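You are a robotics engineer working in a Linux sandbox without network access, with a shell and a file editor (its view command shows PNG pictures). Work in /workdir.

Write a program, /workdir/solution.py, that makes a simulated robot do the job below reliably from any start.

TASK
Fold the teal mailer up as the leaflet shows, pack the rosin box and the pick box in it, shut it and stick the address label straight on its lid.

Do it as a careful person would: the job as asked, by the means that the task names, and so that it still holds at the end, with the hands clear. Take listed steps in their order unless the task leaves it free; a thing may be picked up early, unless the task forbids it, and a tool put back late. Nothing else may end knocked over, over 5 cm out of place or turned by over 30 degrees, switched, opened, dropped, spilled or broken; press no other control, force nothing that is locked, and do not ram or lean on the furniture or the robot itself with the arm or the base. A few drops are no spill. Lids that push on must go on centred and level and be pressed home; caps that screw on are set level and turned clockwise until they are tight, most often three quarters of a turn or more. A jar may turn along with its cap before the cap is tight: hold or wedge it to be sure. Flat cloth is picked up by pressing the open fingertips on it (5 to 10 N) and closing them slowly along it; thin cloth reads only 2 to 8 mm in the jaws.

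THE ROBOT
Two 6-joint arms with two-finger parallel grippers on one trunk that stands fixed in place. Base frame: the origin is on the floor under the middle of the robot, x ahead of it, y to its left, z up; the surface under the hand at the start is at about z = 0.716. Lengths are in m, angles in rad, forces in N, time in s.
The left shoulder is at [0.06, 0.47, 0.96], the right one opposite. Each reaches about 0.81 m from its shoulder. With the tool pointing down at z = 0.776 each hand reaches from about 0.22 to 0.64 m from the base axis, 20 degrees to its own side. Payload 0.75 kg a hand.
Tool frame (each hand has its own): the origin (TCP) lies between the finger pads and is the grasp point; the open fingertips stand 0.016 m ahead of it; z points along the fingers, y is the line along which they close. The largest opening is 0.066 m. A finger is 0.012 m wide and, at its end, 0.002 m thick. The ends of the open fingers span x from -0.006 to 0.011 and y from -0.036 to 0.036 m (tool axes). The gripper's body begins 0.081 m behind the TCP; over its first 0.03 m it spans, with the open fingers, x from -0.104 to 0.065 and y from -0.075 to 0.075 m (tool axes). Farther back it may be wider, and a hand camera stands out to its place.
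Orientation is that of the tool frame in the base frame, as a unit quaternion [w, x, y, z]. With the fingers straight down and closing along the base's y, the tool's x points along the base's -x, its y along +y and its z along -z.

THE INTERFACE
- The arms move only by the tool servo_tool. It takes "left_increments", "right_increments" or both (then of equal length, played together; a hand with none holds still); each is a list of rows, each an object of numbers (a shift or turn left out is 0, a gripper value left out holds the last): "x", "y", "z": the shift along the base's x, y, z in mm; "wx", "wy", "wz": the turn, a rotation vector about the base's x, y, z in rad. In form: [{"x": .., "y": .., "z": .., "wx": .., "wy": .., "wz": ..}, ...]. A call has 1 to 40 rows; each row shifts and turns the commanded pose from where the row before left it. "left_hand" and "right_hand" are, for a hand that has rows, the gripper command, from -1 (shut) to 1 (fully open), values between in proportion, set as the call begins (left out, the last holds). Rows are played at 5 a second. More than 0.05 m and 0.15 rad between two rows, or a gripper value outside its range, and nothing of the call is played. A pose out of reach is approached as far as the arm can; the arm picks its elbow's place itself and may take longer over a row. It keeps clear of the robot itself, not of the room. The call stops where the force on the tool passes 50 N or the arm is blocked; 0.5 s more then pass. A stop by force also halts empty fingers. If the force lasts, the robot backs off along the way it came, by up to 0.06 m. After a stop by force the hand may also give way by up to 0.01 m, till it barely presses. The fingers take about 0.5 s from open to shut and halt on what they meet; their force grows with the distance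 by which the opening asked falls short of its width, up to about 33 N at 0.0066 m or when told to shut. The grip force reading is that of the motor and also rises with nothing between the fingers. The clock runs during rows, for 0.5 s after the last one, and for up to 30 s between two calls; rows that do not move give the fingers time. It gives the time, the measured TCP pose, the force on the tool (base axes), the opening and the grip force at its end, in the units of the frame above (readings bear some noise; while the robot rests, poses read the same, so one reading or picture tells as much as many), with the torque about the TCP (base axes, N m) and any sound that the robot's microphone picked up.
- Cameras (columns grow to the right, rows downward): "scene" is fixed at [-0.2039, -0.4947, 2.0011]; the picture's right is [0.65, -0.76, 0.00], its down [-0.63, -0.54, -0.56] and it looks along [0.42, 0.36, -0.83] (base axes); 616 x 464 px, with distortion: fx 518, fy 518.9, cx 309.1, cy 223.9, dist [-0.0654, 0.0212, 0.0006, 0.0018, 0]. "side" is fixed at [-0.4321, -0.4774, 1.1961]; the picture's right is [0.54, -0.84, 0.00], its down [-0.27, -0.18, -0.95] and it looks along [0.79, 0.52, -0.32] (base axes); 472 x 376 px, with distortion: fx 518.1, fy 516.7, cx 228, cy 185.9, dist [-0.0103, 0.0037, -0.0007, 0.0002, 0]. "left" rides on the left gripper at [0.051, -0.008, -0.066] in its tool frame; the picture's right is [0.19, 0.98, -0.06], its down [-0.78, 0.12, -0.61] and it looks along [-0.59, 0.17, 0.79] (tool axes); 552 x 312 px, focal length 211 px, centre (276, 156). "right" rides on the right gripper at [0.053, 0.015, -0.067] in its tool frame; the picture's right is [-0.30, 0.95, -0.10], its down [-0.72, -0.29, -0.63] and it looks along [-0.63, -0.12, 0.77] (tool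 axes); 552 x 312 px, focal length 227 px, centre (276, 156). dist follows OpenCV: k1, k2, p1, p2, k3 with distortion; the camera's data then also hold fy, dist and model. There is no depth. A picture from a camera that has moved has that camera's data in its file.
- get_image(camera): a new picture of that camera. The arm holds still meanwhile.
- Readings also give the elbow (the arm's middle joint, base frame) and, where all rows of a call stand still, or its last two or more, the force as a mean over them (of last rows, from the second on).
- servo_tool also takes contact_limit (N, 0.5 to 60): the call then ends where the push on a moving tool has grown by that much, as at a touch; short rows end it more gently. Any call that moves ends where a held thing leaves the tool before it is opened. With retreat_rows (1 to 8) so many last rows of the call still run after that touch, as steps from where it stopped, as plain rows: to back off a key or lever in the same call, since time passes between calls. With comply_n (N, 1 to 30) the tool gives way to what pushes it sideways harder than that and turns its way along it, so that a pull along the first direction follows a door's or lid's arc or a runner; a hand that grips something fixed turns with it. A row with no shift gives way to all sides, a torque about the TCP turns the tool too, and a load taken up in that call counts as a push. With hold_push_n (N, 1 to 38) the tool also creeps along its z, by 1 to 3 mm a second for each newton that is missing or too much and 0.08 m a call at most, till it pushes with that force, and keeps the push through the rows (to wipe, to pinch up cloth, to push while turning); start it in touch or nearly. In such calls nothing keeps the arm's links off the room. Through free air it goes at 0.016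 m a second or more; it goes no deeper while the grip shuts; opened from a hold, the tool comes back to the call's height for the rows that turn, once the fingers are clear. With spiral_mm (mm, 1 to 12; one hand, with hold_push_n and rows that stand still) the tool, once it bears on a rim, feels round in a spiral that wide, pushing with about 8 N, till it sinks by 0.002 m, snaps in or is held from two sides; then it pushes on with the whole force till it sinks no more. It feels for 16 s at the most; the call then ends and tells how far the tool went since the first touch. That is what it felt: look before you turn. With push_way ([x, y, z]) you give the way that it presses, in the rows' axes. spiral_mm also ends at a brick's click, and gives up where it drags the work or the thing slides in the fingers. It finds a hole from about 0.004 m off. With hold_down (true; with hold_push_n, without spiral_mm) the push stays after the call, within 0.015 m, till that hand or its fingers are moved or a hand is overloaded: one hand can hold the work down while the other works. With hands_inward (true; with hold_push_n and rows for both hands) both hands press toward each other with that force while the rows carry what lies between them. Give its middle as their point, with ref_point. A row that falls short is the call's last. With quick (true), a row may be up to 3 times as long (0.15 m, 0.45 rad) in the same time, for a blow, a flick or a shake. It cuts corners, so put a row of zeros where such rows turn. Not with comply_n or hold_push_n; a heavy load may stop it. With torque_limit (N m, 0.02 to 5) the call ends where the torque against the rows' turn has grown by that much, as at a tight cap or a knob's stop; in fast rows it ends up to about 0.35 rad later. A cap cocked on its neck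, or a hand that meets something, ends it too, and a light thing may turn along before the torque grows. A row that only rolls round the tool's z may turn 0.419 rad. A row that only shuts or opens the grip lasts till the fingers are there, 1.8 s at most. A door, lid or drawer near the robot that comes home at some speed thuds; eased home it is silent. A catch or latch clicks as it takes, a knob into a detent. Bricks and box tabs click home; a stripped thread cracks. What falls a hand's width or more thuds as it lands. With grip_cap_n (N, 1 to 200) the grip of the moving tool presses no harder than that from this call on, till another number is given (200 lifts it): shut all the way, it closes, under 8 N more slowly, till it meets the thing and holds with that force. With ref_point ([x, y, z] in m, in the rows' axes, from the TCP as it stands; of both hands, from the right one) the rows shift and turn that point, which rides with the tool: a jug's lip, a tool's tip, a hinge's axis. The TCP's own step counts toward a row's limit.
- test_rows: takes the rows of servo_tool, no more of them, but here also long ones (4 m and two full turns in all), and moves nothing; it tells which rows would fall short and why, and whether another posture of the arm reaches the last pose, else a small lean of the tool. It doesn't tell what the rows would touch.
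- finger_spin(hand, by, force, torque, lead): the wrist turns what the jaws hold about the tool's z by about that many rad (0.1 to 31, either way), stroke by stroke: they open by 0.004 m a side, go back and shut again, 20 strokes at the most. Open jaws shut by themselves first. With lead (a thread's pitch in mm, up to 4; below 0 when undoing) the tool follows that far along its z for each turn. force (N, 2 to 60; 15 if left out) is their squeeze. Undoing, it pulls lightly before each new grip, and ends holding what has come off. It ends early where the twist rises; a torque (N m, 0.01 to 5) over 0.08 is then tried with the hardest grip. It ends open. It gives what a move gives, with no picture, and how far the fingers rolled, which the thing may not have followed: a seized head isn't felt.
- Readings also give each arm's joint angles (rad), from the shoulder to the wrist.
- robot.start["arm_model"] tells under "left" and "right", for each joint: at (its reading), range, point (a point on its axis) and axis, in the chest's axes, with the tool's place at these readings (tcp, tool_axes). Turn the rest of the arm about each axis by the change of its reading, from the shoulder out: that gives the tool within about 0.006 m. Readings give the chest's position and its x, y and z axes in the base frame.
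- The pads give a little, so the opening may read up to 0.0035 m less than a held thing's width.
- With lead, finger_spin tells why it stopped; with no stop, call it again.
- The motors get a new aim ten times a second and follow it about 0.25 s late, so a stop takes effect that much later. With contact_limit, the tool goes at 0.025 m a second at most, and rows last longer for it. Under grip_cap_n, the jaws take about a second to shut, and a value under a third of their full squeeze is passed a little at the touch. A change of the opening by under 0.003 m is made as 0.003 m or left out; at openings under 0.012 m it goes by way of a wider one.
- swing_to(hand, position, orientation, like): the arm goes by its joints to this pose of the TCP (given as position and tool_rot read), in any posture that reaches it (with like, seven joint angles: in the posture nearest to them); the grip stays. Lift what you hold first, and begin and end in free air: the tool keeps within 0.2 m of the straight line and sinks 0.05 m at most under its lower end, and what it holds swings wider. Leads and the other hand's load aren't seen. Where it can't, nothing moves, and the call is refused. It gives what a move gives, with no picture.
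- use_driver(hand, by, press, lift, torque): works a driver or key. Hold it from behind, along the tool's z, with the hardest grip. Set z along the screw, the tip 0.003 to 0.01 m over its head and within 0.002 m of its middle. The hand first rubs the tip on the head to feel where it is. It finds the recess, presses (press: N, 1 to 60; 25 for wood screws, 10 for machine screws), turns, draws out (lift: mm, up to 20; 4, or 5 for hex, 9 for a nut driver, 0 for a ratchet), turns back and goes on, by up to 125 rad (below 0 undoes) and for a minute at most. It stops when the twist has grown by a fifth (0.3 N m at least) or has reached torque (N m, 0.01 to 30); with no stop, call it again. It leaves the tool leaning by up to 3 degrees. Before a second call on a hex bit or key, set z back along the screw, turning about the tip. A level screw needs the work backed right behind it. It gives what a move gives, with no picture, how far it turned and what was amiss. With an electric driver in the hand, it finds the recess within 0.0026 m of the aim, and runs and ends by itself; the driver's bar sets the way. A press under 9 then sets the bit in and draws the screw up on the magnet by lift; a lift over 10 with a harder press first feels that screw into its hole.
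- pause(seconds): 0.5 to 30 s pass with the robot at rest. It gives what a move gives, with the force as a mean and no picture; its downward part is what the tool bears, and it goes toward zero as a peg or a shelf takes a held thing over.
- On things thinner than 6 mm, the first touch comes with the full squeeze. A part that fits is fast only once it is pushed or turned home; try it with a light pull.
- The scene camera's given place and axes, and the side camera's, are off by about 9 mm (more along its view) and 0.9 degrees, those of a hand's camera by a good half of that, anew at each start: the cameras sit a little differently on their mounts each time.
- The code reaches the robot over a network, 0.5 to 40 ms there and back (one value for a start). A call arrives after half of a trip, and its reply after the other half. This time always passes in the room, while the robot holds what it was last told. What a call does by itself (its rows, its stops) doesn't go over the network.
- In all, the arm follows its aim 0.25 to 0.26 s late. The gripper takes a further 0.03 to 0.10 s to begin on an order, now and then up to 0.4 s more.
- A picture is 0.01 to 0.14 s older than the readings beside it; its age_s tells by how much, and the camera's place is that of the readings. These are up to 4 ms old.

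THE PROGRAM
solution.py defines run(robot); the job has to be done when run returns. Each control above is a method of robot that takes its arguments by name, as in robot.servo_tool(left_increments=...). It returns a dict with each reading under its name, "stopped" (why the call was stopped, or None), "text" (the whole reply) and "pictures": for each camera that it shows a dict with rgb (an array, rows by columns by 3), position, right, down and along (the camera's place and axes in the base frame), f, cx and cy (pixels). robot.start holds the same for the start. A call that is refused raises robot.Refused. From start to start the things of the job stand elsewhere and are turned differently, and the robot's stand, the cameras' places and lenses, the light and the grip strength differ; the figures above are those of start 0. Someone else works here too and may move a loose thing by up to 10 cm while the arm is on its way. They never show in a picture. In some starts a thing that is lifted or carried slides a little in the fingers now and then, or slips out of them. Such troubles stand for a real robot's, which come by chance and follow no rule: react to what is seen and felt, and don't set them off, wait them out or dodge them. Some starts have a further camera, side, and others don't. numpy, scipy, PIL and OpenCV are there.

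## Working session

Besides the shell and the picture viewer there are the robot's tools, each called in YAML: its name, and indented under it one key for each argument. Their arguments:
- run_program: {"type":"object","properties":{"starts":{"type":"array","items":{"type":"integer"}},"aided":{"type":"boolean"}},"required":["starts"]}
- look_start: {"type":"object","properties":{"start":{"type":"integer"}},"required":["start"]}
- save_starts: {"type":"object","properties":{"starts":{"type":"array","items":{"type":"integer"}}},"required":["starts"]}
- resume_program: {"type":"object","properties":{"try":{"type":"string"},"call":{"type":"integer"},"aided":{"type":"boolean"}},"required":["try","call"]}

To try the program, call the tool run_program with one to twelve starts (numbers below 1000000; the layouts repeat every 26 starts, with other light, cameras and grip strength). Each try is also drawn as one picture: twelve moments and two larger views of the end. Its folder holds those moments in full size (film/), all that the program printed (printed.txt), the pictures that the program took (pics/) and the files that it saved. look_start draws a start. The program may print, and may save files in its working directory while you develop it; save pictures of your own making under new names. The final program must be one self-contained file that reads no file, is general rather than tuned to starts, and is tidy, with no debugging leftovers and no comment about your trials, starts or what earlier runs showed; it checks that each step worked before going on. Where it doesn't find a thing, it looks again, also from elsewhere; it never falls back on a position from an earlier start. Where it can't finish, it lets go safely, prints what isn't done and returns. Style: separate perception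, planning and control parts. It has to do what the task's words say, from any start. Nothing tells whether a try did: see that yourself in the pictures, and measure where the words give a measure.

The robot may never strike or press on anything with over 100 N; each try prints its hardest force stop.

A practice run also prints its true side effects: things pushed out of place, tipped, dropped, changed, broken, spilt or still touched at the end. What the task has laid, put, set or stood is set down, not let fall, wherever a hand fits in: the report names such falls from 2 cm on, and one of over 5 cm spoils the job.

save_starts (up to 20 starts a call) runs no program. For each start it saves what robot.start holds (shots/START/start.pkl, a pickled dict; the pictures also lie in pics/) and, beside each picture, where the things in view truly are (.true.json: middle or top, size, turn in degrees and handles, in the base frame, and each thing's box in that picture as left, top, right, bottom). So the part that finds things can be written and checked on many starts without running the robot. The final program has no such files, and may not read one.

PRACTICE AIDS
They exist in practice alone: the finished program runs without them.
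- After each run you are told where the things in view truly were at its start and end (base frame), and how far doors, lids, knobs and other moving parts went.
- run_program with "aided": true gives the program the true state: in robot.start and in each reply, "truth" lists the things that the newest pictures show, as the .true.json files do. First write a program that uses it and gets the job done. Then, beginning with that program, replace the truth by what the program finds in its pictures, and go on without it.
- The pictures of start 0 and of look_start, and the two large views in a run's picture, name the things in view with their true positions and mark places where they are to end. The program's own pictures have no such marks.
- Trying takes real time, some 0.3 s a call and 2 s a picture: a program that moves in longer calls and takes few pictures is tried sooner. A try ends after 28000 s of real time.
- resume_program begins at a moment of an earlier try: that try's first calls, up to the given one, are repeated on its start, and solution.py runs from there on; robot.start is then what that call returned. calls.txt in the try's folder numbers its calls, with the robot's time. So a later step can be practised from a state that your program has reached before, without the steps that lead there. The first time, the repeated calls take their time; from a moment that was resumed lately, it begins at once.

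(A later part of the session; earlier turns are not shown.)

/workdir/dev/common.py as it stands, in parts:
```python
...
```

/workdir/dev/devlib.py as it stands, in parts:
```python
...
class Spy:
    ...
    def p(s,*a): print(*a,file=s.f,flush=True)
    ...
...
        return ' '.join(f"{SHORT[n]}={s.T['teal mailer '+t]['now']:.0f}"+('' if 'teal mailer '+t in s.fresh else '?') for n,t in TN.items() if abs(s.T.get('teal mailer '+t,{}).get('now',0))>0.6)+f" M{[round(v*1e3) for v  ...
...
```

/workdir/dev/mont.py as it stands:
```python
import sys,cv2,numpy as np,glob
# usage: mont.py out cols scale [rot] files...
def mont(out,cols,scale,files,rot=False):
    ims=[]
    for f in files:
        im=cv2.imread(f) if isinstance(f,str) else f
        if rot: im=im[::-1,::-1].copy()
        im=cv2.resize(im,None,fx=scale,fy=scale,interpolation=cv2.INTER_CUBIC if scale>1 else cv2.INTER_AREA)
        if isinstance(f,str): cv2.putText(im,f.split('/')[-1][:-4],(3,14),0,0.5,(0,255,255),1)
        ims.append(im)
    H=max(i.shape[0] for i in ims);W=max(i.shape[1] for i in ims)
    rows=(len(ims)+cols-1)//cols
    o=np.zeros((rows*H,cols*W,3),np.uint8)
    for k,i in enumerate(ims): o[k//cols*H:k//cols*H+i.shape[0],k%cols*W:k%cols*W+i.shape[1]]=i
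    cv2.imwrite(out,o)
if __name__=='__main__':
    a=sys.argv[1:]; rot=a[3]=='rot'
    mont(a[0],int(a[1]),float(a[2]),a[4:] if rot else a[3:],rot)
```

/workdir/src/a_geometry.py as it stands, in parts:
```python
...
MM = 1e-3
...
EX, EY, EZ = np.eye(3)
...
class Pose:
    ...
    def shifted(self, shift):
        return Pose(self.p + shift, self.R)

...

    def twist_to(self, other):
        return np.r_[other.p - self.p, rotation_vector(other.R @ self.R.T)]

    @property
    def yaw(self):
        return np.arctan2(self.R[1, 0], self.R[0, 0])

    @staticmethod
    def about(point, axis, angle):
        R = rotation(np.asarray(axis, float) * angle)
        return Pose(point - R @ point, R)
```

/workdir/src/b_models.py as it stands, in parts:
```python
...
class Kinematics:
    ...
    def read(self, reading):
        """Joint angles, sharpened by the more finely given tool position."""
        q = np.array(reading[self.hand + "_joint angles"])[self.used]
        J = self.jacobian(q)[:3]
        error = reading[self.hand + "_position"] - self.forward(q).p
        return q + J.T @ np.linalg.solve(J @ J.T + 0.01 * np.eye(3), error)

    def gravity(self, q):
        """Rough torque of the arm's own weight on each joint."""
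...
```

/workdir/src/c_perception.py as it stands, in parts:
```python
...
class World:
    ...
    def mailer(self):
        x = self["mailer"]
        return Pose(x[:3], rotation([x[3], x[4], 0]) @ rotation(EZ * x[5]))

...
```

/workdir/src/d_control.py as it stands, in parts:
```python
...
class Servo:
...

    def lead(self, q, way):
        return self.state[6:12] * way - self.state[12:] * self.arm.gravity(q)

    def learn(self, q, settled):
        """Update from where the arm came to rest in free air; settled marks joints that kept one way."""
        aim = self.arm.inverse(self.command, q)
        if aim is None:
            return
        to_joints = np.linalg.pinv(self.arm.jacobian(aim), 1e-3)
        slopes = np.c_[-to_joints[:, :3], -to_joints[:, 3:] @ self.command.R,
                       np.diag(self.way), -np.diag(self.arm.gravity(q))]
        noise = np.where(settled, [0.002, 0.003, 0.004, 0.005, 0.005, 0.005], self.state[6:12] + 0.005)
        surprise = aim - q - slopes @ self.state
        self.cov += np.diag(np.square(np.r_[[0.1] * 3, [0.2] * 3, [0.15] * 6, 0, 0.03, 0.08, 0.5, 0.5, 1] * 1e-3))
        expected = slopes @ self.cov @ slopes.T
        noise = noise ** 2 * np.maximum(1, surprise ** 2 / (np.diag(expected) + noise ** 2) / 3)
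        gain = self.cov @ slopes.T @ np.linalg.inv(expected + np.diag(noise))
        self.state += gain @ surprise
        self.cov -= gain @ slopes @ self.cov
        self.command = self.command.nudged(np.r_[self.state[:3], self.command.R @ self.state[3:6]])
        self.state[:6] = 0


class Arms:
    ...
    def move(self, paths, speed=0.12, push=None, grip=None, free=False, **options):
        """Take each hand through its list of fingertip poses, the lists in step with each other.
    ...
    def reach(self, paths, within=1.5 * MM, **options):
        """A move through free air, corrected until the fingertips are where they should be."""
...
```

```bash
            off = {hand: goal for hand, goal in goals.items()
                   if np.linalg.norm(goal.p - self.world.tip(hand).p) > within}
            if not off:
                return True
            done = self.move(off, speed=0.06, free=True)
        return done

    def grip(self, hand, width, **options):
        self._call(**{hand + "_increments": [{"x": 0.0}] * 3,
                      hand + "_hand": float(np.clip(2 * width / FULL_OPENING - 1, -1, 1))}, **options)
        return self.world.opening[hand]


E
cat > dev/devlib.py <<'E'
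# ---------------------------------------------------------------- development only
import pickle, base64, zlib, traceback, time
np.set_printoptions(linewidth=200, suppress=True)
TN={'front':'front wall','back':'back wall','lid':'lid','tuck':'tuck flap'}
for _s in HANDS: TN.update({f'{_s} front ear':f'{_s} front ear',f'{_s} back ear':f'{_s} back ear',f'{_s} outer':f'{_s} outer wall',f'{_s} top':f'{_s} wall top',f'{_s} inner':f'{_s} inner wall',f'{_s} wing':f'{_s} lid wing'})
SHORT={n:''.join(w[0] for w in n.split()).upper() if ' ' in n else n for n in TN}
class Spy:
    def __init__(s,robot):
        s.robot=robot; s.start=robot.start; s.Refused=robot.Refused; s.n=0; s.f=open('log.txt','w'); s.T={}; s.world=None; s.pics=[]; s.take(robot.start); s.goal={}
    def p(s,*a): print(*a,file=s.f,flush=True)
    def take(s,r):
        for t in r.get('truth') or []: s.T[t['name']]=t
        s.fresh={t['name'] for t in r.get('truth') or []}
    def state(s):
        m=s.T.get('teal mailer')
        if not m: return ''
        return ' '.join(f"{SHORT[n]}={s.T['teal mailer '+t]['now']:.0f}"+('' if 'teal mailer '+t in s.fresh else '?') for n,t in TN.items() if abs(s.T.get('teal mailer '+t,{}).get('now',0))>0.6)+f" M{[round(v*1e3) for v in m['centre']]} {m['yaw']:.0f}"+(f" tilt{m['tilt']}" if m['tilt'] else '')+('' if 'teal mailer' in s.fresh else '?')
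    def servo_tool(s,**kw):
        r=s.robot.servo_tool(**kw); s.n+=1; s.take(r); s.last=kw; s.r=r
        return r
    def after(s):
        r=s.r; w=s.world; o=f'{s.n} '
        for h in HANDS:
            if h+'_increments' in s.last:
                t=w.mailer.inverse()*w.tip(h); o+=f"{h[0].upper()} {(t.p*1e3).round(1)} "
                if h in s.goal: o+=f"e{(w.mailer.R.T@(w.tip(h).p-s.goal[h].p)*1e3).round(1)} "
                o+=f"F{(w.mailer.R.T@r[h+'_contact_force']).round(0)} w{r[h+'_width']*1e3:.1f} "
        ex=[l for l in r['text'].split('\n') if not l.startswith(('left_','right_','t:','chest')) and 'allow' not in l]
        s.p(' '.join(o.split()).replace('[ ','[').replace(' ]',']'),'|',s.state(),*ex)
    def get_image(s,camera):
        r=s.robot.get_image(camera=camera); s.n+=1; s.take(r); s.lastpic=r['pictures'][camera]
        if s.world is not None: s.pics.append(dict(n=s.n,camera=camera,data=r['pictures'][camera],world=pickle.dumps(freeze(s.world)),truth=dict(s.T)))
        return r
    def __getattr__(s,k):
        def f(**kw):
            r=getattr(s.robot,k)(**kw); s.n+=1; s.take(r); s.p(s.n,k,[l for l in r['text'].split('\n') if not l.startswith(('left_','right_','t:','chest'))]); return r
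        return f
def freeze(o):
    if isinstance(o,Spy): return ('@spy',)
    if type(o).__name__ in globals() and isinstance(globals()[type(o).__name__],type) and hasattr(o,'__dict__'): return ('@',type(o).__name__,id(o),{k:freeze(v) for k,v in o.__dict__.items()})
    if isinstance(o,dict): return {k:freeze(v) for k,v in o.items() if k not in('pictures',)}
    if isinstance(o,list): return [freeze(v) for v in o]
    return o
def thaw(o,spy=None,memo=None):
    memo={} if memo is None else memo
    if isinstance(o,tuple) and len(o) and isinstance(o[0],str) and o[0]=='@spy': return spy
    if isinstance(o,tuple) and len(o) and isinstance(o[0],str) and o[0]=='@':
        if o[2] not in memo:
            c=globals()[o[1]]; x=memo[o[2]]=c.__new__(c); x.__dict__.update({k:thaw(v,spy,memo) for k,v in o[3].items()})
        return memo[o[2]]
    if isinstance(o,dict): return {k:thaw(v,spy,memo) for k,v in o.items()}
    if isinstance(o,list): return [thaw(v,spy,memo) for v in o]
    return o
def overlay(world,view,raw=None):
    im=np.ascontiguousarray((view.rgb if raw is None else raw)[:,:,::-1]).astype('u1'); im=cv2.resize(im,None,fx=2,fy=2,interpolation=cv2.INTER_CUBIC); world.place(view)
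    poses=panel_poses(world.mailer,world.creases)
    for n,pn in PANELS.items():
        P=poses[n](pn.outline)
        for a,b in zip(P,np.roll(P,-1,0)):
            Q=a+np.linspace(0,1,max(2,int(np.linalg.norm(b-a)/0.004)))[:,None]*(b-a)
            for u in view.project(Q[view.shows(Q,0)]): cv2.circle(im,tuple((u*2+.5).round().astype(int).tolist()),1,(255,255,255),-1)
    if hasattr(view,'matches'):
        for u,n,o,f in zip(*view.matches[:4]): cv2.circle(im,tuple(((u+n*o*f)*2+.5).round().astype(int).tolist()),2,(0,255,0) if f and abs(o)<1.2 else (0,0,255),-1)
    return im[::-1,::-1] if view.camera in HANDS else im
def instrument(spy):
    call,move,see=Arms._call,Arms.move,World.see_mailer
    def _call(self,**kw):
        r=call(self,**kw); spy.world=self.world; spy.after(); return r
    def _move(self,paths,*a,**kw):
        spy.goal={h:p if isinstance(p,Pose) else list(p)[-1] for h,p in paths.items()}; return move(self,paths,*a,**kw)
    def _see(self,view,*a,**kw):
        t0={h:self.mailer.inverse()(self.tip(h).p) for h in HANDS}; r=see(self,view,*a,**kw)
        spy.p(spy.n,'see',view.camera,r[0],round(r[1],2),'est',(self.mailer.p*1e3).round(1),round(self.mailer.yaw/DEG,1),'dtip',*[((self.mailer.inverse()(self.tip(h).p)-t0[h])*1e3).round(1) for h in HANDS if h==view.camera],' '.join(f'{SHORT[n]}={v/DEG:.0f}' for n,v in self.creases.items() if abs(v)>0.02))
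        cv2.imwrite(f'o{spy.n:03d}_{view.camera}.jpg',overlay(self,view)); return r
    Arms._call,Arms.move,World.see_mailer=_call,_move,_see
def checkpoint(name,obj):
    open(f'ck_{name}.txt','w').write(f'{SPY.n}\n'+base64.b64encode(zlib.compress(pickle.dumps((SPY.n,SPY.T,freeze(obj))))).decode()); SPY.p('CHECKPOINT',name,SPY.n)
def restore():
    SPY.n,T,o=pickle.loads(zlib.decompress(base64.b64decode(STATE))); SPY.T={**T,**SPY.T}; return thaw(o,SPY)
def snap(*cams):
    for c in cams:
        im=SPY.get_image(camera=c)['pictures'][c]['rgb'][:,:,::-1]; cv2.imwrite(f's{SPY.n:03d}_{c}.jpg',im[::-1,::-1] if c in HANDS else im,[1,95])
    SPY.p(SPY.n,'snap',*cams,'|',SPY.state())
def run(robot):
    global SPY
    SPY=Spy(robot); instrument(SPY)
    try: main(SPY)
    except Exception: SPY.p(traceback.format_exc())
    finally: pickle.dump(SPY.pics,open('pics.pkl','wb'))
E
cat > dev/build.sh <<'E'
#!/bin/bash
# build.sh exp.py [checkpoint file]
cd /workdir; cat src/*.py dev/devlib.py dev/common.py $1 > solution.py
if [ -n "$2" ]; then echo "STATE='$(tail -1 $2)'" >> solution.py; echo "resume $(dirname $2) at call $(head -1 $2)"; fi
python3 -c "import ast;ast.parse(open('solution.py').read())"
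E
chmod +x dev/build.sh
cat > dev/common.py <<'E'
def aim(z,x):
    """tool rotation with fingers along z, camera side (tool x) toward x"""
    z=unit(z); x=unit(np.asarray(x,float)-z*(np.asarray(x,float)@z)); return np.c_[x,cross(z,x),z]
def lean(deg,toward):
    """finger direction: down, leaning so that the fingers point toward the horizontal direction"""
    return np.sin(deg*DEG)*unit(np.r_[toward[:2],0])-np.cos(deg*DEG)*EZ
SG={'left':-1,'right':1}
def calib(robot):
    w=World(robot.start); a=Arms(robot,w); robot.world=w
    views=[View(c,d) for c,d in robot.start['pictures'].items()]
    sc,pose=locate_blank(w,views); SPY.p('blank',sc,pose.p,pose.yaw/DEG); w.assume_mailer(pose,0.012,0.05)
    park={h:Pose([0.3,-SG[h]*0.3,0.98],aim(-EZ,-EX)) for h in HANDS}
    a.move(park,free=True)
    for c in('scene','side'):
        if c in robot.start['pictures']: w.see_mailer(a.look(c))
    for h in HANDS:
        s=SG[h]
        for p,z,x in(((s*40,70,170),lean(5,-EY),-EY),((s*30,0,130),lean(15,-s*EX),(s*.5,-1,0)),((s*10,60,110),lean(0,EX),s*EX),((s*120,30,70),lean(25,-s*EX),s*EX),
                     ((s*130,-40,70),lean(10,-EY),(s*.6,1,0)),((s*100,-30,60),lean(10,-s*EX),(s*1,0,0)),((s*120,80,60),lean(30,-s*EX),-EY),((s*130,20,90),lean(5,s*EX),(-s*.6,-1,0))):
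            a.move({h:w.mailer*Pose(np.array(p)*MM,aim(z,x))},free=True); v=a.look(h)
            if p[2]>120: SPY.p('fingers',w.see_fingers(v),(w[h,'mount']*1e3).round(1))
            w.see_mailer(v)
        a.move({h:park[h]},free=True); SPY.p('servo',(a.servos[h].state*1e3).round(1))
    return a
def sync(w):
    """take the mailer's creases from the truth"""
    w.assume_creases({n:SPY.T['teal mailer '+t]['now'] for n,t in TN.items() if 'teal mailer '+t in SPY.T},1)
def at(w,p,z,x): return w.mailer*Pose(np.array(p,float)*MM,aim(z,x))
E
cat > dev/e3.py <<'E'
def main(robot):
    a=calib(robot); w=a.world; checkpoint('cal',a)
    for h in HANDS:
        s=SG[h]; z,x=lean(20,-s*EX),-EY
        a.reach({h:[at(w,(s*50,0,60),z,x),at(w,(s*50,0,12),z,x)]},grip={h:0})
        for d in(8,4,1.5): a.move({h:at(w,(s*50,0,d),z,x)},speed=0.02)
        for f in(2,4,8,12,16,8,0): a.move({h:at(w,(s*50,0,1.5),z,x)},speed=0.02,push={h:-EZ*f})
        a.reach({h:[at(w,(s*50,0,60),z,x),at(w,(s*200,0,150),z,x)]})
E
dev/build.sh dev/e3.py
```

```text
(no output)
```

run_program:
  starts: [13]
  aided: true

```text
start 13: the program ran to its end; ended at 99 s after 64 calls; force stops 0; side effects: none; picture: runs/007_start13/film.png
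truly, at the start (base frame, m): teal mailer middle [0.331, 0.014, 0.727], turned -101.0 degrees; rosin box middle [0.228, 0.272, 0.736], turned -67.0 degrees; teal mailer inside top [0.335, 0.013, 0.729], turned -101.0 degrees; pick box middle [0.398, 0.339, 0.735], turned 32.0 degrees; address label middle [0.462, -0.254, 0.801], turned -101.0 degrees; teal mailer right outer wall middle [0.308, -0.109, 0.727], turned to -0.0 degrees (shut 90.0, open 0.0); teal mailer right wall top middle [0.301, -0.143, 0.727], turned to 0.0 degrees (shut 90.0, open 0.0); teal mailer right back ear middle [0.393, -0.113, 0.727], turned to 0.0 degrees (shut 90.0, open 0.0); teal mailer right inner wall middle [0.295, -0.177, 0.727], turned to 0.0 degrees (shut 90.0, open 0.0); teal mailer right front ear middle [0.227, -0.082, 0.727], turned to -0.0 degrees (shut 90.0, open 0.0); teal mailer back wall middle [0.415, -0.002, 0.727], turned to -0.0 degrees (shut 90.0, open 0.0); teal mailer right lid wing middle [0.478, -0.12, 0.727], turned to 0.0 degrees (shut 90.0, open 0.0); teal mailer front wall middle [0.247, 0.03, 0.727], turned to 0.0 degrees (shut 90.0, open 0.0); teal mailer lid middle [0.497, -0.017, 0.727], turned to -0.0 degrees (shut 90.0, open 0.0); label feeder middle [0.502, -0.262, 0.763], turned -101.0 degrees; teal mailer left inner wall middle [0.366, 0.205, 0.727], turned to 0.0 degrees (shut 90.0, open 0.0)
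truly, at the end (base frame, m): teal mailer middle [0.33, 0.012, 0.727], turned -100.0 degrees; rosin box middle [0.228, 0.272, 0.736], turned -67.0 degrees; teal mailer inside top [0.334, 0.012, 0.729], turned -100.0 degrees; pick box middle [0.398, 0.339, 0.735], turned 32.0 degrees; address label middle [0.462, -0.254, 0.801], turned -101.0 degrees; teal mailer left inner wall middle [0.365, 0.203, 0.727], turned to 0.0 degrees (shut 90.0, open 0.0); teal mailer right inner wall middle [0.294, -0.178, 0.727], turned to 0.0 degrees (shut 90.0, open 0.0); teal mailer right wall top middle [0.3, -0.145, 0.727], turned to 0.0 degrees (shut 90.0, open 0.0); teal mailer left wall top middle [0.359, 0.17, 0.727], turned to 0.0 degrees (shut 90.0, open 0.0); teal mailer right outer wall middle [0.307, -0.11, 0.727], turned to 0.0 degrees (shut 90.0, open 0.0); teal mailer left outer wall middle [0.352, 0.135, 0.727], turned to 0.0 degrees (shut 90.0, open 0.0); teal mailer right back ear middle [0.392, -0.115, 0.727], turned to 0.0 degrees (shut 90.0, open 0.0); teal mailer left back ear middle [0.433, 0.109, 0.727], turned to 0.0 degrees (shut 90.0, open 0.0); teal mailer right front ear middle [0.226, -0.084, 0.727], turned to 0.0 degrees (shut 90.0, open 0.0); teal mailer left front ear middle [0.268, 0.14, 0.727], turned to 0.0 degrees (shut 90.0, open 0.0); teal mailer left lid wing middle [0.516, 0.085, 0.727], turned to 0.0 degrees (shut 90.0, open 0.0)
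truly, parts that move: teal mailer right outer wall turns from 90 (shut) to 0 (open) degrees: -0 at the start, -0 to -0 on the way, 0 at the end; teal mailer right wall top turns from 90 (shut) to 0 (open) degrees: 0 at the start, 0 to 0 on the way, 0 at the end; teal mailer right back ear turns from 90 (shut) to 0 (open) degrees: 0 at the start, 0 to 0 on the way, 0 at the end; teal mailer right inner wall turns from 90 (shut) to 0 (open) degrees: 0 at the start, 0 to 0 on the way, 0 at the end; teal mailer right front ear turns from 90 (shut) to 0 (open) degrees: -0 at the start, -0 to -0 on the way, 0 at the end; teal mailer back wall turns from 90 (shut) to 0 (open) degrees: -0 at the start, -0 to -0 on the way, -0 at the end; teal mailer right lid wing turns from 90 (shut) to 0 (open) degrees: 0 at the start, 0 to 0 on the way, 0 at the end; teal mailer front wall turns from 90 (shut) to 0 (open) degrees: 0 at the start, 0 to 0 on the way, 0 at the end
```

```bash
cd /workdir; D=$(ls -d runs/* | tail -1); sed 's/| *M\[.*//' $D/log.txt | cut -c1-200
```

```text
blank 2.2147105 [0.316 0.036 0.   ] -102.0
1 L [-254.9 -70.7 259.5] e[-0. -0.2 -0.5] F[2. 4. 1.] w66.0 R [332. 53.6 257.8] e[0. -0.6 -2.2] F[-3. 3. 1.] w66.0 
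2 see scene 350 0.94 est [317.8  26.6 724.1] -100.9 dtip 
3 see side 165 0.61 est [316.7  15.9 727.5] -100.5 dtip 
4 L [-38.5 69. 170.9] e[1.5 -1. 0.9] F[-7. -8. -1.] w66.0 
fingers (79, 0.9875) [ 5.1  2.   8.   1.1  1.1 -3.2]
5 see left 198 0.96 est [329.2  15.2 730.4] -100.9 dtip [ 12.  -17.1  -5.1] 
6 L [-29.9 0.2 129.1] e[0.1 0.2 -0.9] F[4. 6. -1.] w66.0 
fingers (73, 0.9125) [ 5.2  1.8  8.1 -0.1 -1.6 -4.6]
7 see left 204 0.94 est [329.8  14.8 729.6] -101.0 dtip [-0.9  2.7  2.9] 
8 L [-10.7 60.9 110.4] e[-0.7 0.9 0.4] F[-7. -8. -1.] w66.0 
9 see left 130 0.9 est [330.   14.6 729.8] -101.0 dtip [-1.   0.8  1.4] 
10 L [-118.8 29.1 69.4] e[1.2 -0.9 -0.6] F[2. 5. -2.] w66.0 
11 see left 209 0.92 est [330.6  15.  729.4] -101.1 dtip [0.4 0.7 1.5] 
12 L [-131.5 -41.4 69.4] e[-1.5 -1.4 -0.6] F[4. 4. -2.] w66.0 
13 see left 76 0.92 est [331.4  15.1 728.7] -101.1 dtip [2.4 1.5 1.5] 
14 L [-101.4 -29.5 59.2] e[-1.4 0.5 -0.8] F[3. 5. -1.] w66.0 
15 see left 167 0.96 est [331.2  15.  728.5] -101.1 dtip [-0.2 -0.5  0.1] 
16 L [-119.6 82.4 59.1] e[0.4 2.4 -0.9] F[-2. -5. 1.] w66.0 
17 see left 146 0.95 est [330.9  15.1 728.1] -101.1 dtip [ 0.5 -0.6 -0.3] 
18 L [-130.9 19.6 88.8] e[-0.9 -0.4 -1.2] F[-4. -5. -1.] w66.0 
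19 see left 72 0.87 est [331.1  15.2 728.1] -101.1 dtip [ 1.3 -0.5  0.5] 
20 L [-274. -85.3 251.1] e[-0.5 -0.1 -0.9] F[3. 4. 0.] w66.0 
servo [ 0.   0.   0.   0.   0.   0.   2.4 18.7  8.1  3.9  4.2  4.4  0.   3.6  0.8 14.7  2.5  4.9]
21 R [39.5 69.4 172.7] e[-0.5 -0.6 2.7] F[8. -4. -1.] w66.0 
fingers (71, 0.8875) [ 0.   2.9 -2.7 -2.3  1.5  3.5]
22 see right 180 0.98 est [333.2  15.1 728.6] -101.0 dtip [-7.1 -6.7 -2.5] 
23 R [30.1 0.3 128.8] e[0.1 0.3 -1.2] F[-6. 3. -1.] w66.0 
fingers (80, 1.0) [ 0.   3.  -2.7 -1.9  1.6  4.5]
24 see right 172 0.93 est [333.3  15.4 728.3] -101.0 dtip [0.9 1.1 1.6] 
25 R [9.7 60.9 110.9] e[-0.3 0.9 0.9] F[-3. 2. 3.] w66.0 
26 see right 145 0.97 est [333.6  15.4 728.4] -100.9 dtip [1.9 2.4 1.6] 
27 R [120.2 30.6 69.8] e[0.2 0.6 -0.2] F[-5. 3. -2.] w66.0 
28 see right 217 0.94 est [334.1  15.1 727.7] -100.9 dtip [-1.7  1.1  1.9] 
29 R [130.6 -39.7 67.4] e[0.6 0.3 -2.6] F[4. -1. 0.] w66.0 
30 see right 75 0.68 est [334.4  15.1 727.4] -100.8 dtip [-1.8  0.7  1.2] 
31 R [101.2 -29.3 60.7] e[1.2 0.7 0.7] F[-2. 1. 0.] w66.0 
32 see right 202 0.93 est [334.3  15.1 727.4] -100.8 dtip [0.1 0.4 0.5] 
33 R [121.4 78.5 56.5] e[1.4 -1.5 -3.5] F[-0. 1. 2.] w66.0 
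34 see right 153 0.99 est [333.9  14.6 726.9] -100.9 dtip [-0.2 -0.8 -0.9] 
35 R [131. 21.1 89.4] e[1. 1.1 -0.6] F[5. -2. 1.] w66.0 
36 see right 67 0.91 est [334.   14.5 726.9] -100.9 dtip [-1.5 -0.8  0.4] 
37 R [317.1 24.2 251.7] e[1.8 -1.7 -1.3] F[-3. 2. -1.] w66.0 
servo [ 0.   0.   0.   0.   0.   0.   2.6 20.5  7.9  4.4  4.5  6.9  0.   3.6  1.2 16.1  5.  -4.2]
CHECKPOINT cal 37
38 L [-51.7 -2.4 9.8] e[-1.7 -2.4 -2.2] F[-2. -3. 2.] w0.0 
39 L [-48.3 0.5 12.8] e[1.7 0.5 0.8] F[-2. -4. 1.] w0.0 
40 L [-49.3 0.7 12.2] e[0.7 0.7 0.2] F[3. 4. -2.] w0.0 
41 L [-49.7 -0.1 7.6] e[0.3 -0.1 -0.4] F[2. 1. 2.] w0.0 
42 L [-51. 0.6 3.] e[-1. 0.6 -1.] F[-2. -3. 2.] w0.0 
43 L [-49.5 0.8 1.8] e[0.5 0.8 0.3] F[-3. -5. 2.] w0.0 
44 L [-49.8 0.6 1.8] e[0.2 0.6 0.3] F[3. 5. 6.] w0.0 
45 L [-50.2 0.4 1.8] e[-0.2 0.4 0.3] F[2. 4. 7.] w0.0 
46 L [-50.2 0.4 1.8] e[-0.2 0.4 0.3] F[3. 4. 11.] w0.0 
47 L [-50.4 0.5 1.8] e[-0.4 0.5 0.3] F[3. 4. 12.] w0.0 
48 L [-50.5 0.4 1.9] e[-0.5 0.4 0.4] F[4. 6. 18.] w0.0 
49 L [-50.4 0.1 1.7] e[-0.4 0.1 0.2] F[1. -0. 3.] w0.0 
50 L [-49.3 0.5 2.2] e[0.7 0.5 0.7] F[-0. -1. -2.] w0.0 
51 L [-200.1 -0.1 150.2] e[-0.1 -0.1 0.2] F[2. 4. -1.] w0.0 
52 R [51. 0.2 10.5] e[1. 0.2 -1.5] F[1. -0. 2.] w0.0 
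53 R [49.6 0.1 12.] e[-0.4 0.1 -0.] F[-4. 3. -2.] w0.0 
54 R [51. -0.5 7.2] e[1. -0.5 -0.8] F[-0. -0. 1.] w0.0 
55 R [51.1 -0.3 3.2] e[1.1 -0.3 -0.8] F[4. -1. 2.] w0.0 
56 R [49. -1.3 1.9] e[-1. -1.3 0.4] F[3. -2. 2.] w0.0 
57 R [49.3 -0. 1.2] e[-0.7 -0. -0.3] F[-3. 0. 7.] w0.0 
58 R [49.8 -0. 1.4] e[-0.2 -0. -0.1] F[-3. 1. 9.] w0.0 
59 R [51. -0.4 1.1] e[1. -0.4 -0.4] F[-4. 0. 14.] w0.0 
60 R [51.3 -0.5 1.1] e[1.3 -0.5 -0.4] F[-5. 3. 14.] w0.0 
61 R [51.4 -0.5 1.2] e[1.4 -0.5 -0.3] F[-7. 3. 19.] w0.0 
62 R [51.4 -0.8 1.] e[1.4 -0.8 -0.5] F[-1. -0. 3.] w0.0 
63 R [49.6 0.2 2.1] e[-0.4 0.2 0.6] F[1. -0. -2.] w0.0 
64 R [200.6 -0.6 150.5] e[0.6 -0.6 0.5] F[-4. 2. -1.] w0.0 
```

```bash
cd /workdir; cat >> dev/common.py <<'E'
def finger(w,p,z,x,opening=0.066):
    """pose that puts the LOWER finger's tip at p (mailer mm)"""
    t=at(w,p,z,x); y=t.R[:,1]; y=y if y[2]>0 else -y
    return t.shifted(y*opening/2)
def hold(a,h,p,z,x,f=6):
    w=a.world; p=np.array(p,float)
    a.reach({h:[at(w,p+[0,0,70],z,x),at(w,p+[0,0,8],z,x)]},grip={h:0},within=3*MM)
    a.move({h:[at(w,p+[0,0,1.5],z,x)]*2},speed=0.02,push={h:[0*EZ,-EZ*f]})
E
cat > dev/e4.py <<'E'
def main(robot):
    a=restore(); w=a.world
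    hold(a,'left',(-20,0,0),lean(25,EX),-EY,8)
    h='right'; z,x=lean(48,-EX),-EY
    a.reach({h:[finger(w,(234,0,80),z,x),finger(w,(234,0,8),z,x)]}); snap('scene')
    a.move({h:[finger(w,(232,0,-1),z,x)]*2},speed=0.02,push={h:[0*EZ,-EZ*2]})
    for X in(224,220,215,208,200): a.move({h:finger(w,(X,0,-1),z,x)},speed=0.02,push={h:-EZ*2})
    snap('right')
    for p in((200,0,5),(198,0,15),(195,0,30),(185,0,50),(170,0,70),(150,0,90)): a.move({h:finger(w,p,z,x)},speed=0.03)
    snap('right','scene')
    a.move({h:finger(w,(240,0,100),z,x)}); snap('right','scene')
    robot.pause(seconds=5); snap('scene')
E
dev/build.sh dev/e4.py runs/007_start13/ck_cal.txt
cat > dev/show.sh <<'E'
#!/bin/bash
# show.sh [cols] [scale] : log and montage of the snaps of the last run
cd /workdir; D=${3:-$(ls -d runs/* | tail -1)}; echo $D; cut -c1-260 $D/log.txt
ls $D/s[0-9]*.jpg >/dev/null 2>&1 && python3 dev/mont.py v/a.png ${1:-3} ${2:-0.8} $D/s[0-9]*.jpg
E
chmod +x dev/show.sh
```

```text
resume runs/007_start13 at call 37
```

resume_program:
  try: "runs/007_start13"
  call: 37
  aided: true

```text
start 13: the program ran to its end; ended at 99 s after 28 calls; force stops 6, the hardest at 62 N; side effects: kit mailer is still touched; picture: runs/008_start13/film.png
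truly, at the start (base frame, m): teal mailer middle [0.331, 0.014, 0.727], turned -101.0 degrees; rosin box middle [0.228, 0.272, 0.736], turned -67.0 degrees; teal mailer inside top [0.335, 0.013, 0.729], turned -101.0 degrees; pick box middle [0.398, 0.339, 0.735], turned 32.0 degrees; address label middle [0.462, -0.254, 0.801], turned -101.0 degrees; teal mailer right outer wall middle [0.308, -0.109, 0.727], turned to -0.0 degrees (shut 90.0, open 0.0); teal mailer right wall top middle [0.301, -0.143, 0.727], turned to 0.0 degrees (shut 90.0, open 0.0); teal mailer right back ear middle [0.393, -0.113, 0.727], turned to 0.0 degrees (shut 90.0, open 0.0); teal mailer right inner wall middle [0.295, -0.177, 0.727], turned to 0.0 degrees (shut 90.0, open 0.0); teal mailer right front ear middle [0.227, -0.082, 0.727], turned to -0.0 degrees (shut 90.0, open 0.0); teal mailer back wall middle [0.415, -0.002, 0.727], turned to -0.0 degrees (shut 90.0, open 0.0); teal mailer right lid wing middle [0.478, -0.12, 0.727], turned to 0.0 degrees (shut 90.0, open 0.0); teal mailer front wall middle [0.247, 0.03, 0.727], turned to 0.0 degrees (shut 90.0, open 0.0); teal mailer lid middle [0.497, -0.017, 0.727], turned to -0.0 degrees (shut 90.0, open 0.0); label feeder middle [0.502, -0.262, 0.763], turned -101.0 degrees; teal mailer left inner wall middle [0.366, 0.205, 0.727], turned to 0.0 degrees (shut 90.0, open 0.0)
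truly, at the end (base frame, m): teal mailer middle [0.332, 0.013, 0.727], turned -101.0 degrees; rosin box middle [0.228, 0.272, 0.736], turned -67.0 degrees; teal mailer inside top [0.336, 0.012, 0.729], turned -101.0 degrees; pick box middle [0.398, 0.339, 0.735], turned 32.0 degrees; address label middle [0.462, -0.254, 0.801], turned -101.0 degrees; teal mailer back wall middle [0.417, -0.003, 0.727], turned to -0.0 degrees (shut 90.0, open 0.0); teal mailer front wall middle [0.249, 0.028, 0.727], turned to 0.0 degrees (shut 90.0, open 0.0); teal mailer left outer wall middle [0.355, 0.136, 0.727], turned to 0.0 degrees (shut 90.0, open 0.0); teal mailer left back ear middle [0.436, 0.109, 0.727], turned to 0.0 degrees (shut 90.0, open 0.0); teal mailer left front ear middle [0.271, 0.14, 0.727], turned to 0.0 degrees (shut 90.0, open 0.0); teal mailer left wall top middle [0.362, 0.17, 0.727], turned to -0.0 degrees (shut 90.0, open 0.0); teal mailer right inner wall middle [0.297, -0.178, 0.727], turned to -0.0 degrees (shut 90.0, open 0.0); teal mailer right outer wall middle [0.31, -0.11, 0.727], turned to 0.0 degrees (shut 90.0, open 0.0); teal mailer right wall top middle [0.303, -0.145, 0.727], turned to -0.0 degrees (shut 90.0, open 0.0); teal mailer left inner wall middle [0.368, 0.204, 0.727], turned to -0.0 degrees (shut 90.0, open 0.0); teal mailer right back ear middle [0.394, -0.115, 0.727], turned to 0.0 degrees (shut 90.0, open 0.0)
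truly, parts that move: teal mailer right outer wall turns from 90 (shut) to 0 (open) degrees: -0 at the start, -0 to -0 on the way, 0 at the end; teal mailer right wall top turns from 90 (shut) to 0 (open) degrees: 0 at the start, 0 to 0 on the way, -0 at the end; teal mailer right back ear turns from 90 (shut) to 0 (open) degrees: 0 at the start, 0 to 0 on the way, 0 at the end; teal mailer right inner wall turns from 90 (shut) to 0 (open) degrees: 0 at the start, 0 to 0 on the way, -0 at the end; teal mailer right front ear turns from 90 (shut) to 0 (open) degrees: -0 at the start, -0 to -0 on the way, 0 at the end; teal mailer back wall turns from 90 (shut) to 0 (open) degrees: -0 at the start, -0 to -0 on the way, -0 at the end; teal mailer right lid wing turns from 90 (shut) to 0 (open) degrees: 0 at the start, 0 to 0 on the way, 0 at the end; teal mailer front wall turns from 90 (shut) to 0 (open) degrees: 0 at the start, 0 to 0 on the way, 0 at the end
```

```bash
cd /workdir; dev/show.sh
```

```text
runs/008_start13
38 L [-17.6 2.3 9.7] e[2.4 2.3 1.7] F[-1. -2. 2.] w0.0 |  M[331, 14, 727] -101
39 L [-19.6 -1. 7.5] e[0.4 -1. -0.5] F[1. 1. 2.] w0.0 |  M[331, 14, 727] -101
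40 L [-20.5 -1. 1.9] e[-0.5 -1. 0.4] F[-1. 1. 11.] w0.0 |  M[332, 13, 727] -101
41 R [210.1 0.7 31.5] e[-1.8 0.7 -1.] F[1. -1. 3.] w66.0 |  M[332, 13, 727] -101
42 R [210.9 0.9 34.8] e[-1.1 0.9 2.2] F[-1. 2. -5.] w66.0 |  M[332, 13, 727] -101
43 R [212.6 -1.2 31.6] e[0.6 -1.2 -0.9] F[-1. 0. 1.] w66.0 |  M[332, 13, 727] -101
44 R [212.4 0.3 33.5] e[0.5 0.3 0.9] F[0. 0. -3.] w66.0 |  M[332, 13, 727] -101
45 snap scene |  M[332, 13, 727] -101
46 R [211.2 0. 24.] e[1.3 0. 0.5] F[8. -3. 18.] w65.0 |  M[332, 13, 727] -101
47 R [210.7 0.6 23.9] e[8.8 0.6 0.4] F[5. -2. 10.] w65.3 |  M[332, 13, 727] -101 stops so far: 1, the hardest at 55 N stopped in row 5 (right hand): the force on the tool passed its limit at 55 N (the readings are from after the stop); the commanded pose is no
48 R [210.6 0.1 23.6] e[12.7 0.1 0.] F[6. -2. 10.] w65.3 |  M[332, 13, 727] -101 stops so far: 2, the hardest at 55 N stopped in row 6 (right hand): the force on the tool passed its limit at 54 N (the readings are from after the stop); the commanded pose is no
49 R [210.4 0.8 23.5] e[17.5 0.8 -0.1] F[6. -0. 10.] w65.3 |  M[332, 13, 727] -101 stops so far: 3, the hardest at 58 N stopped in row 6 (right hand): the force on the tool passed its limit at 58 N (the readings are from after the stop); the commanded pose is 
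50 R [210.2 1.1 23.3] e[24.3 1.1 -0.2] F[6. -2. 10.] w65.3 |  M[332, 13, 727] -101 stops so far: 4, the hardest at 62 N stopped in row 6 (right hand): the force on the tool passed its limit at 62 N (the readings are from after the stop); the commanded pose is 
51 R [209.9 1.9 23.6] e[32. 1.9 0.] F[5. -1. 5.] w65.7 |  M[332, 13, 727] -101 stops so far: 5, the hardest at 62 N stopped in row 6 (right hand): the force on the tool passed its limit at 58 N (the readings are from after the stop); the commanded pose is now 
52 snap right |  M[332, 13, 727] -101
53 R [209.8 2. 23.2] e[31.8 2. -6.4] F[4. -2. 7.] w65.7 |  M[332, 13, 727] -101 stops so far: 6, the hardest at 62 N stopped in row 5 (right hand): the force on the tool passed its limit at 62 N (the readings are from after the stop); the commanded pose is now
54 R [175.2 0.1 44.4] e[-0.7 0.1 4.9] F[1. -1. -3.] w66.0 |  M[332, 13, 727] -101 stops so far: 6, the hardest at 62 N
55 R [172.2 0.5 60.1] e[-0.7 0.5 5.6] F[1. -0. -4.] w66.0 |  M[332, 13, 727] -101 stops so far: 6, the hardest at 62 N
56 R [162.5 0.7 79.8] e[-0.4 0.7 5.3] F[0. 0. -3.] w66.0 |  M[332, 13, 727] -101 stops so far: 6, the hardest at 62 N
57 R [147.3 0.8 100.2] e[-0.6 0.8 5.7] F[2. -0. -3.] w66.0 |  M[332, 13, 727] -101 stops so far: 6, the hardest at 62 N
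58 R [128.2 -0.1 119.2] e[0.3 -0.1 4.7] F[2. -0. -4.] w66.0 |  M[332, 13, 727] -101 stops so far: 6, the hardest at 62 N
60 snap right scene |  M[332, 13, 727] -101
61 R [217.1 0.3 130.] e[-0.8 0.3 5.5] F[-4. 3. -3.] w66.0 |  M[332, 13, 727] -101 stops so far: 6, the hardest at 62 N
63 snap right scene |  M[332, 13, 727] -101
64 pause ['stops so far: 6, the hardest at 62 N']
65 snap scene |  M[332, 13, 727] -101
```

View /workdir/v/a.png

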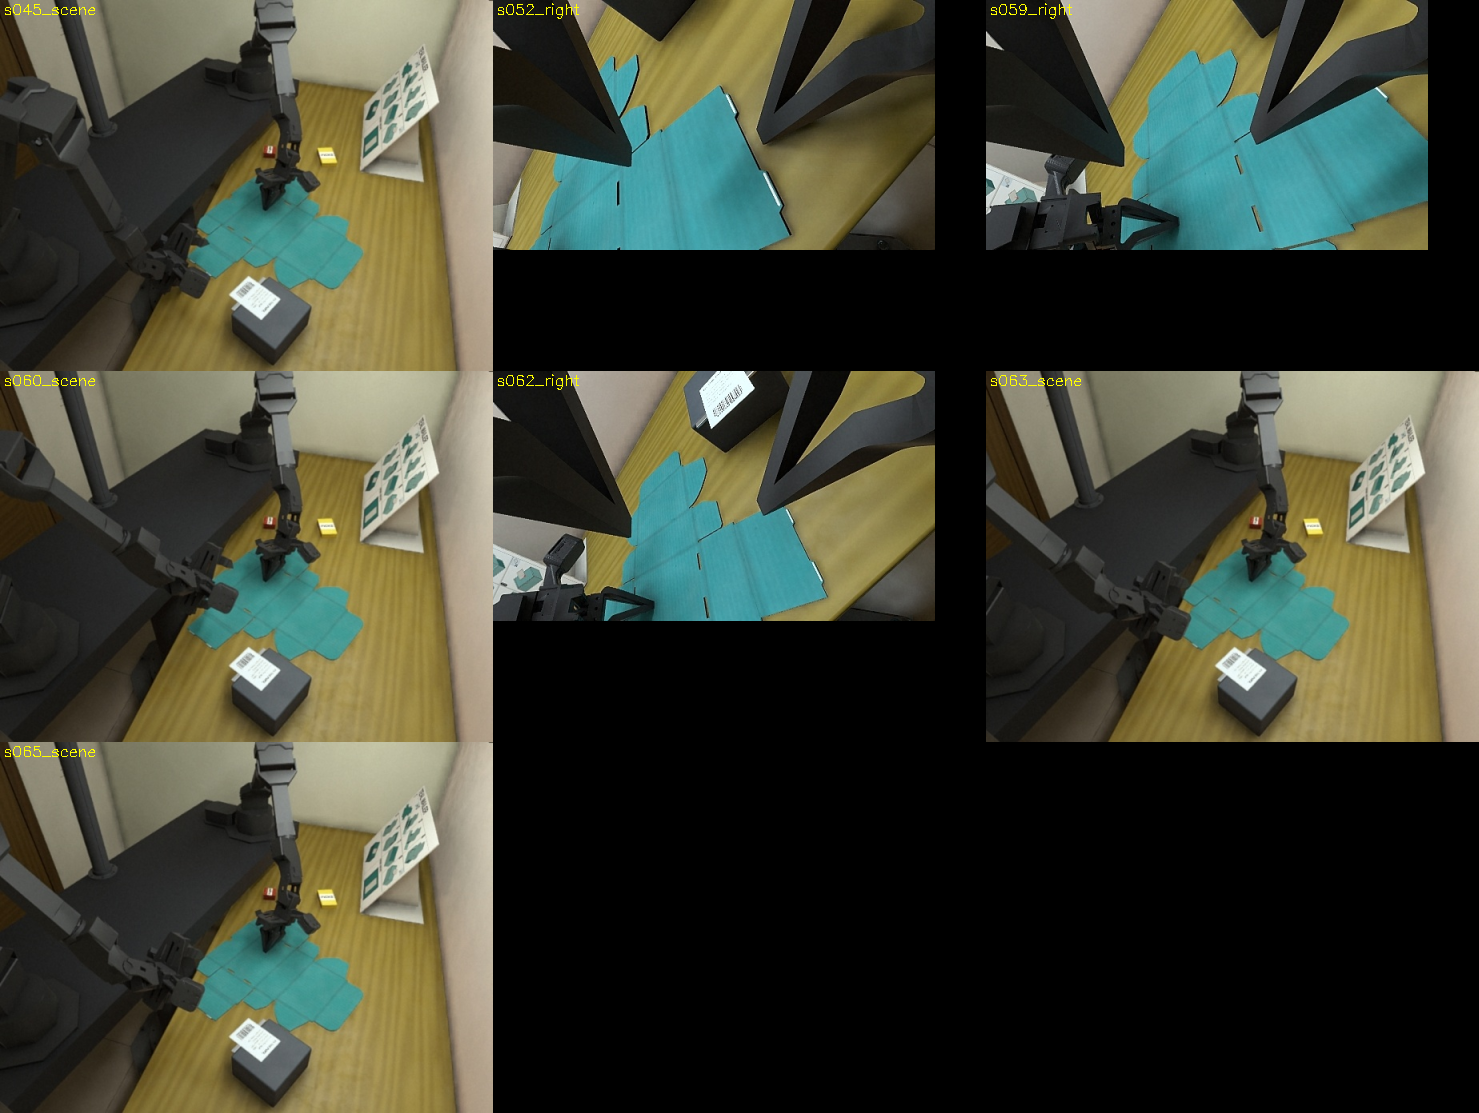

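```bash
cd /workdir; grep -m1 -o "the commanded pose.*" runs/008_start13/log.txt; python3 - <<'E'
s=open('dev/devlib.py').read()
s=s.replace("('left_','right_','t:','chest')) and 'allow'","('left_','right_','t:','chest','stops so')) and 'allow'")
s=s.replace("s.p(' '.join(o.split()).replace('[ ','[').replace(' ]',']'),'|',s.state(),*ex)","st=s.state().split(); old=getattr(s,'old',[]); s.old=st; s.p(' '.join(o.split()).replace('[ ','[').replace(' ]',']').replace('. ',' ').replace('.]',']'),'|',*[v for v in st if v not in old and v[:-1] not in old],*[e[:100] for e in ex])")
s=s.replace("""f" M{[round(v*1e3) for v in m['centre']]} {m['yaw']:.0f}"+(f" tilt{m['tilt']}" """,'''f" M{','.join(str(round(v*1e3)) for v in m['centre'])}/{m['yaw']:.0f}"+(f"/tilt{m['tilt']}" ''')
open('dev/devlib.py','w').write(s)
s=open('src/d_control.py').read()
s=s.replace("return self.state[6:12] * way - self.state[12:] * self.arm.gravity(q)","weight = self.arm.gravity(q)\n        return self.state[6:12] * self.loaded(weight) * way - self.state[12:] * weight")
s=s.replace("    def lead(self, q, way):","""    @staticmethod
    def loaded(weight):
        \"\"\"The friction of the two big joints grows with the weight that they bear.\"\"\"
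        return np.r_[1, 0.4 + 0.6 * abs(weight[1]) / 7, 0.6 + 0.4 * abs(weight[2]) / 3, 1, 1, 1]

    def lead(self, q, way):""")
s=s.replace("np.diag(self.way), -np.diag(self.arm.gravity(q))]","np.diag(self.way * self.loaded(weight)), -np.diag(weight)]").replace("        to_joints = np.linalg.pinv","        weight = self.arm.gravity(q)\n        to_joints = np.linalg.pinv")
open('src/d_control.py','w').write(s)
E
cat > dev/e4.py <<'E'
def main(robot):
    a=restore(); w=a.world
    zl,xl=lean(15,EX),-EY
    hold(a,'left',(-20,0,0),zl,xl,5)
    h='right'; z,x=lean(48,-EX),-EY
    a.reach({h:[finger(w,(229,0,80),z,x),finger(w,(229,0,10),z,x)]})
    a.move({h:[finger(w,(229,0,-1),z,x)]*2},speed=0.02,push={h:[0*EZ,-EZ*1]})
    for X in(-15,-10,-5,0,5): a.move({'left':at(w,(X,0,1.5),zl,xl)},speed=0.02,push={'left':-EZ*5+w.mailer.R@EX*3})
    snap('right')
    for p in((228,0,2),(226,0,6),(222,0,15),(215,0,30),(205,0,50),(190,0,70),(170,0,90)): a.move({h:finger(w,p,z,x)},speed=0.03)
    snap('right','scene')
    a.move({h:finger(w,(240,0,100),z,x)}); snap('right','scene')
    robot.pause(seconds=5); snap('scene')
E
dev/build.sh dev/e4.py runs/007_start13/ck_cal.txt
```

```text
the commanded pose is now the measured one
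resume runs/007_start13 at call 37
```

resume_program:
  try: "runs/007_start13"
  call: 37
  aided: true

```text
start 13: the program ran to its end; ended at 63 s after 1 calls; force stops 0; side effects: none; picture: runs/009_start13/film.png
truly, at the start (base frame, m): teal mailer middle [0.331, 0.014, 0.727], turned -101.0 degrees; rosin box middle [0.228, 0.272, 0.736], turned -67.0 degrees; teal mailer inside top [0.335, 0.013, 0.729], turned -101.0 degrees; pick box middle [0.398, 0.339, 0.735], turned 32.0 degrees; address label middle [0.462, -0.254, 0.801], turned -101.0 degrees; teal mailer right outer wall middle [0.308, -0.109, 0.727], turned to -0.0 degrees (shut 90.0, open 0.0); teal mailer right wall top middle [0.301, -0.143, 0.727], turned to 0.0 degrees (shut 90.0, open 0.0); teal mailer right back ear middle [0.393, -0.113, 0.727], turned to 0.0 degrees (shut 90.0, open 0.0); teal mailer right inner wall middle [0.295, -0.177, 0.727], turned to 0.0 degrees (shut 90.0, open 0.0); teal mailer right front ear middle [0.227, -0.082, 0.727], turned to -0.0 degrees (shut 90.0, open 0.0); teal mailer back wall middle [0.415, -0.002, 0.727], turned to -0.0 degrees (shut 90.0, open 0.0); teal mailer right lid wing middle [0.478, -0.12, 0.727], turned to 0.0 degrees (shut 90.0, open 0.0); teal mailer front wall middle [0.247, 0.03, 0.727], turned to 0.0 degrees (shut 90.0, open 0.0); teal mailer lid middle [0.497, -0.017, 0.727], turned to -0.0 degrees (shut 90.0, open 0.0); label feeder middle [0.502, -0.262, 0.763], turned -101.0 degrees; teal mailer left inner wall middle [0.366, 0.205, 0.727], turned to 0.0 degrees (shut 90.0, open 0.0)
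truly, at the end (base frame, m): teal mailer middle [0.331, 0.014, 0.727], turned -101.0 degrees; rosin box middle [0.228, 0.272, 0.736], turned -67.0 degrees; teal mailer inside top [0.335, 0.013, 0.729], turned -101.0 degrees; pick box middle [0.398, 0.339, 0.735], turned 32.0 degrees; address label middle [0.462, -0.254, 0.801], turned -101.0 degrees; teal mailer back wall middle [0.415, -0.002, 0.727], turned to -0.0 degrees (shut 90.0, open 0.0); teal mailer front wall middle [0.247, 0.03, 0.727], turned to 0.0 degrees (shut 90.0, open 0.0); teal mailer left outer wall middle [0.354, 0.137, 0.727], turned to -0.0 degrees (shut 90.0, open 0.0); teal mailer left back ear middle [0.434, 0.111, 0.727], turned to 0.0 degrees (shut 90.0, open 0.0); teal mailer left front ear middle [0.269, 0.141, 0.727], turned to -0.0 degrees (shut 90.0, open 0.0); teal mailer left wall top middle [0.36, 0.171, 0.727], turned to 0.0 degrees (shut 90.0, open 0.0); teal mailer right outer wall middle [0.308, -0.109, 0.727], turned to -0.0 degrees (shut 90.0, open 0.0); teal mailer right back ear middle [0.393, -0.113, 0.727], turned to 0.0 degrees (shut 90.0, open 0.0); teal mailer right front ear middle [0.227, -0.082, 0.727], turned to -0.0 degrees (shut 90.0, open 0.0); teal mailer left inner wall middle [0.366, 0.205, 0.727], turned to 0.0 degrees (shut 90.0, open 0.0); teal mailer lid middle [0.497, -0.017, 0.727], turned to -0.0 degrees (shut 90.0, open 0.0)
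truly, parts that move: teal mailer right outer wall turns from 90 (shut) to 0 (open) degrees: -0 at the start, -0 to -0 on the way, -0 at the end; teal mailer right wall top turns from 90 (shut) to 0 (open) degrees: 0 at the start, 0 to 0 on the way, 0 at the end; teal mailer right back ear turns from 90 (shut) to 0 (open) degrees: 0 at the start, 0 to 0 on the way, 0 at the end; teal mailer right inner wall turns from 90 (shut) to 0 (open) degrees: 0 at the start, 0 to 0 on the way, 0 at the end; teal mailer right front ear turns from 90 (shut) to 0 (open) degrees: -0 at the start, -0 to -0 on the way, -0 at the end; teal mailer back wall turns from 90 (shut) to 0 (open) degrees: -0 at the start, -0 to -0 on the way, -0 at the end; teal mailer right lid wing turns from 90 (shut) to 0 (open) degrees: 0 at the start, 0 to 0 on the way, 0 at the end; teal mailer front wall turns from 90 (shut) to 0 (open) degrees: 0 at the start, 0 to 0 on the way, 0 at the end
```

```bash
cd /workdir; dev/show.sh 3 0.7
```

```text
runs/009_start13
Traceback (most recent call last):
  File "solution.py", line 840, in run
    try: main(SPY)
         ~~~~^^^^^
  File "solution.py", line 882, in main
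    hold(a,'left',(-20,0,0),zl,xl,5)
    ~~~~^^^^^^^^^^^^^^^^^^^^^^^^^^^^
  File "solution.py", line 877, in hold
    a.reach({h:[at(w,p+[0,0,70],z,x),at(w,p+[0,0,8],z,x)]},grip={h:0},within=3*MM)
    ~~~~~~~^^^^^^^^^^^^^^^^^^^^^^^^^^^^^^^^^^^^^^^^^^^^^^^^^^^^^^^^^^^^^^^^^^^^^^^
  File "solution.py", line 738, in reach
    done = self.move(paths, free=True, **options)
  File "solution.py", line 823, in _move
    spy.goal={h:p if isinstance(p,Pose) else list(p)[-1] for h,p in paths.items()}; return move(self,paths,*a,**kw)
                                                                                           ~~~~^^^^^^^^^^^^^^^^^^^^
  File "solution.py", line 726, in move
    if not self._call(**rows, **options):
           ~~~~~~~~~~^^^^^^^^^^^^^^^^^^^
  File "solution.py", line 821, in _call
    r=call(self,**kw); spy.world=self.world; spy.after(); return r
                                             ~~~~~~~~~^^
  File "solution.py", line 782, in after
    st=s.state().split(); old=getattr(s,'old',[]); s.old=st; s.p(' '.join(o.split()).replace('[ ','[').replace(' ]',']').replace('. ',' ').replace('.]',']'),'|',*[v for v in st if v not in old and v[:-1] not in old],*[e[:100] for e in ex])
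                                                                                                                                                                                    ^^^^^^^^^^^^
TypeError: argument of type 'function' is not iterable
```

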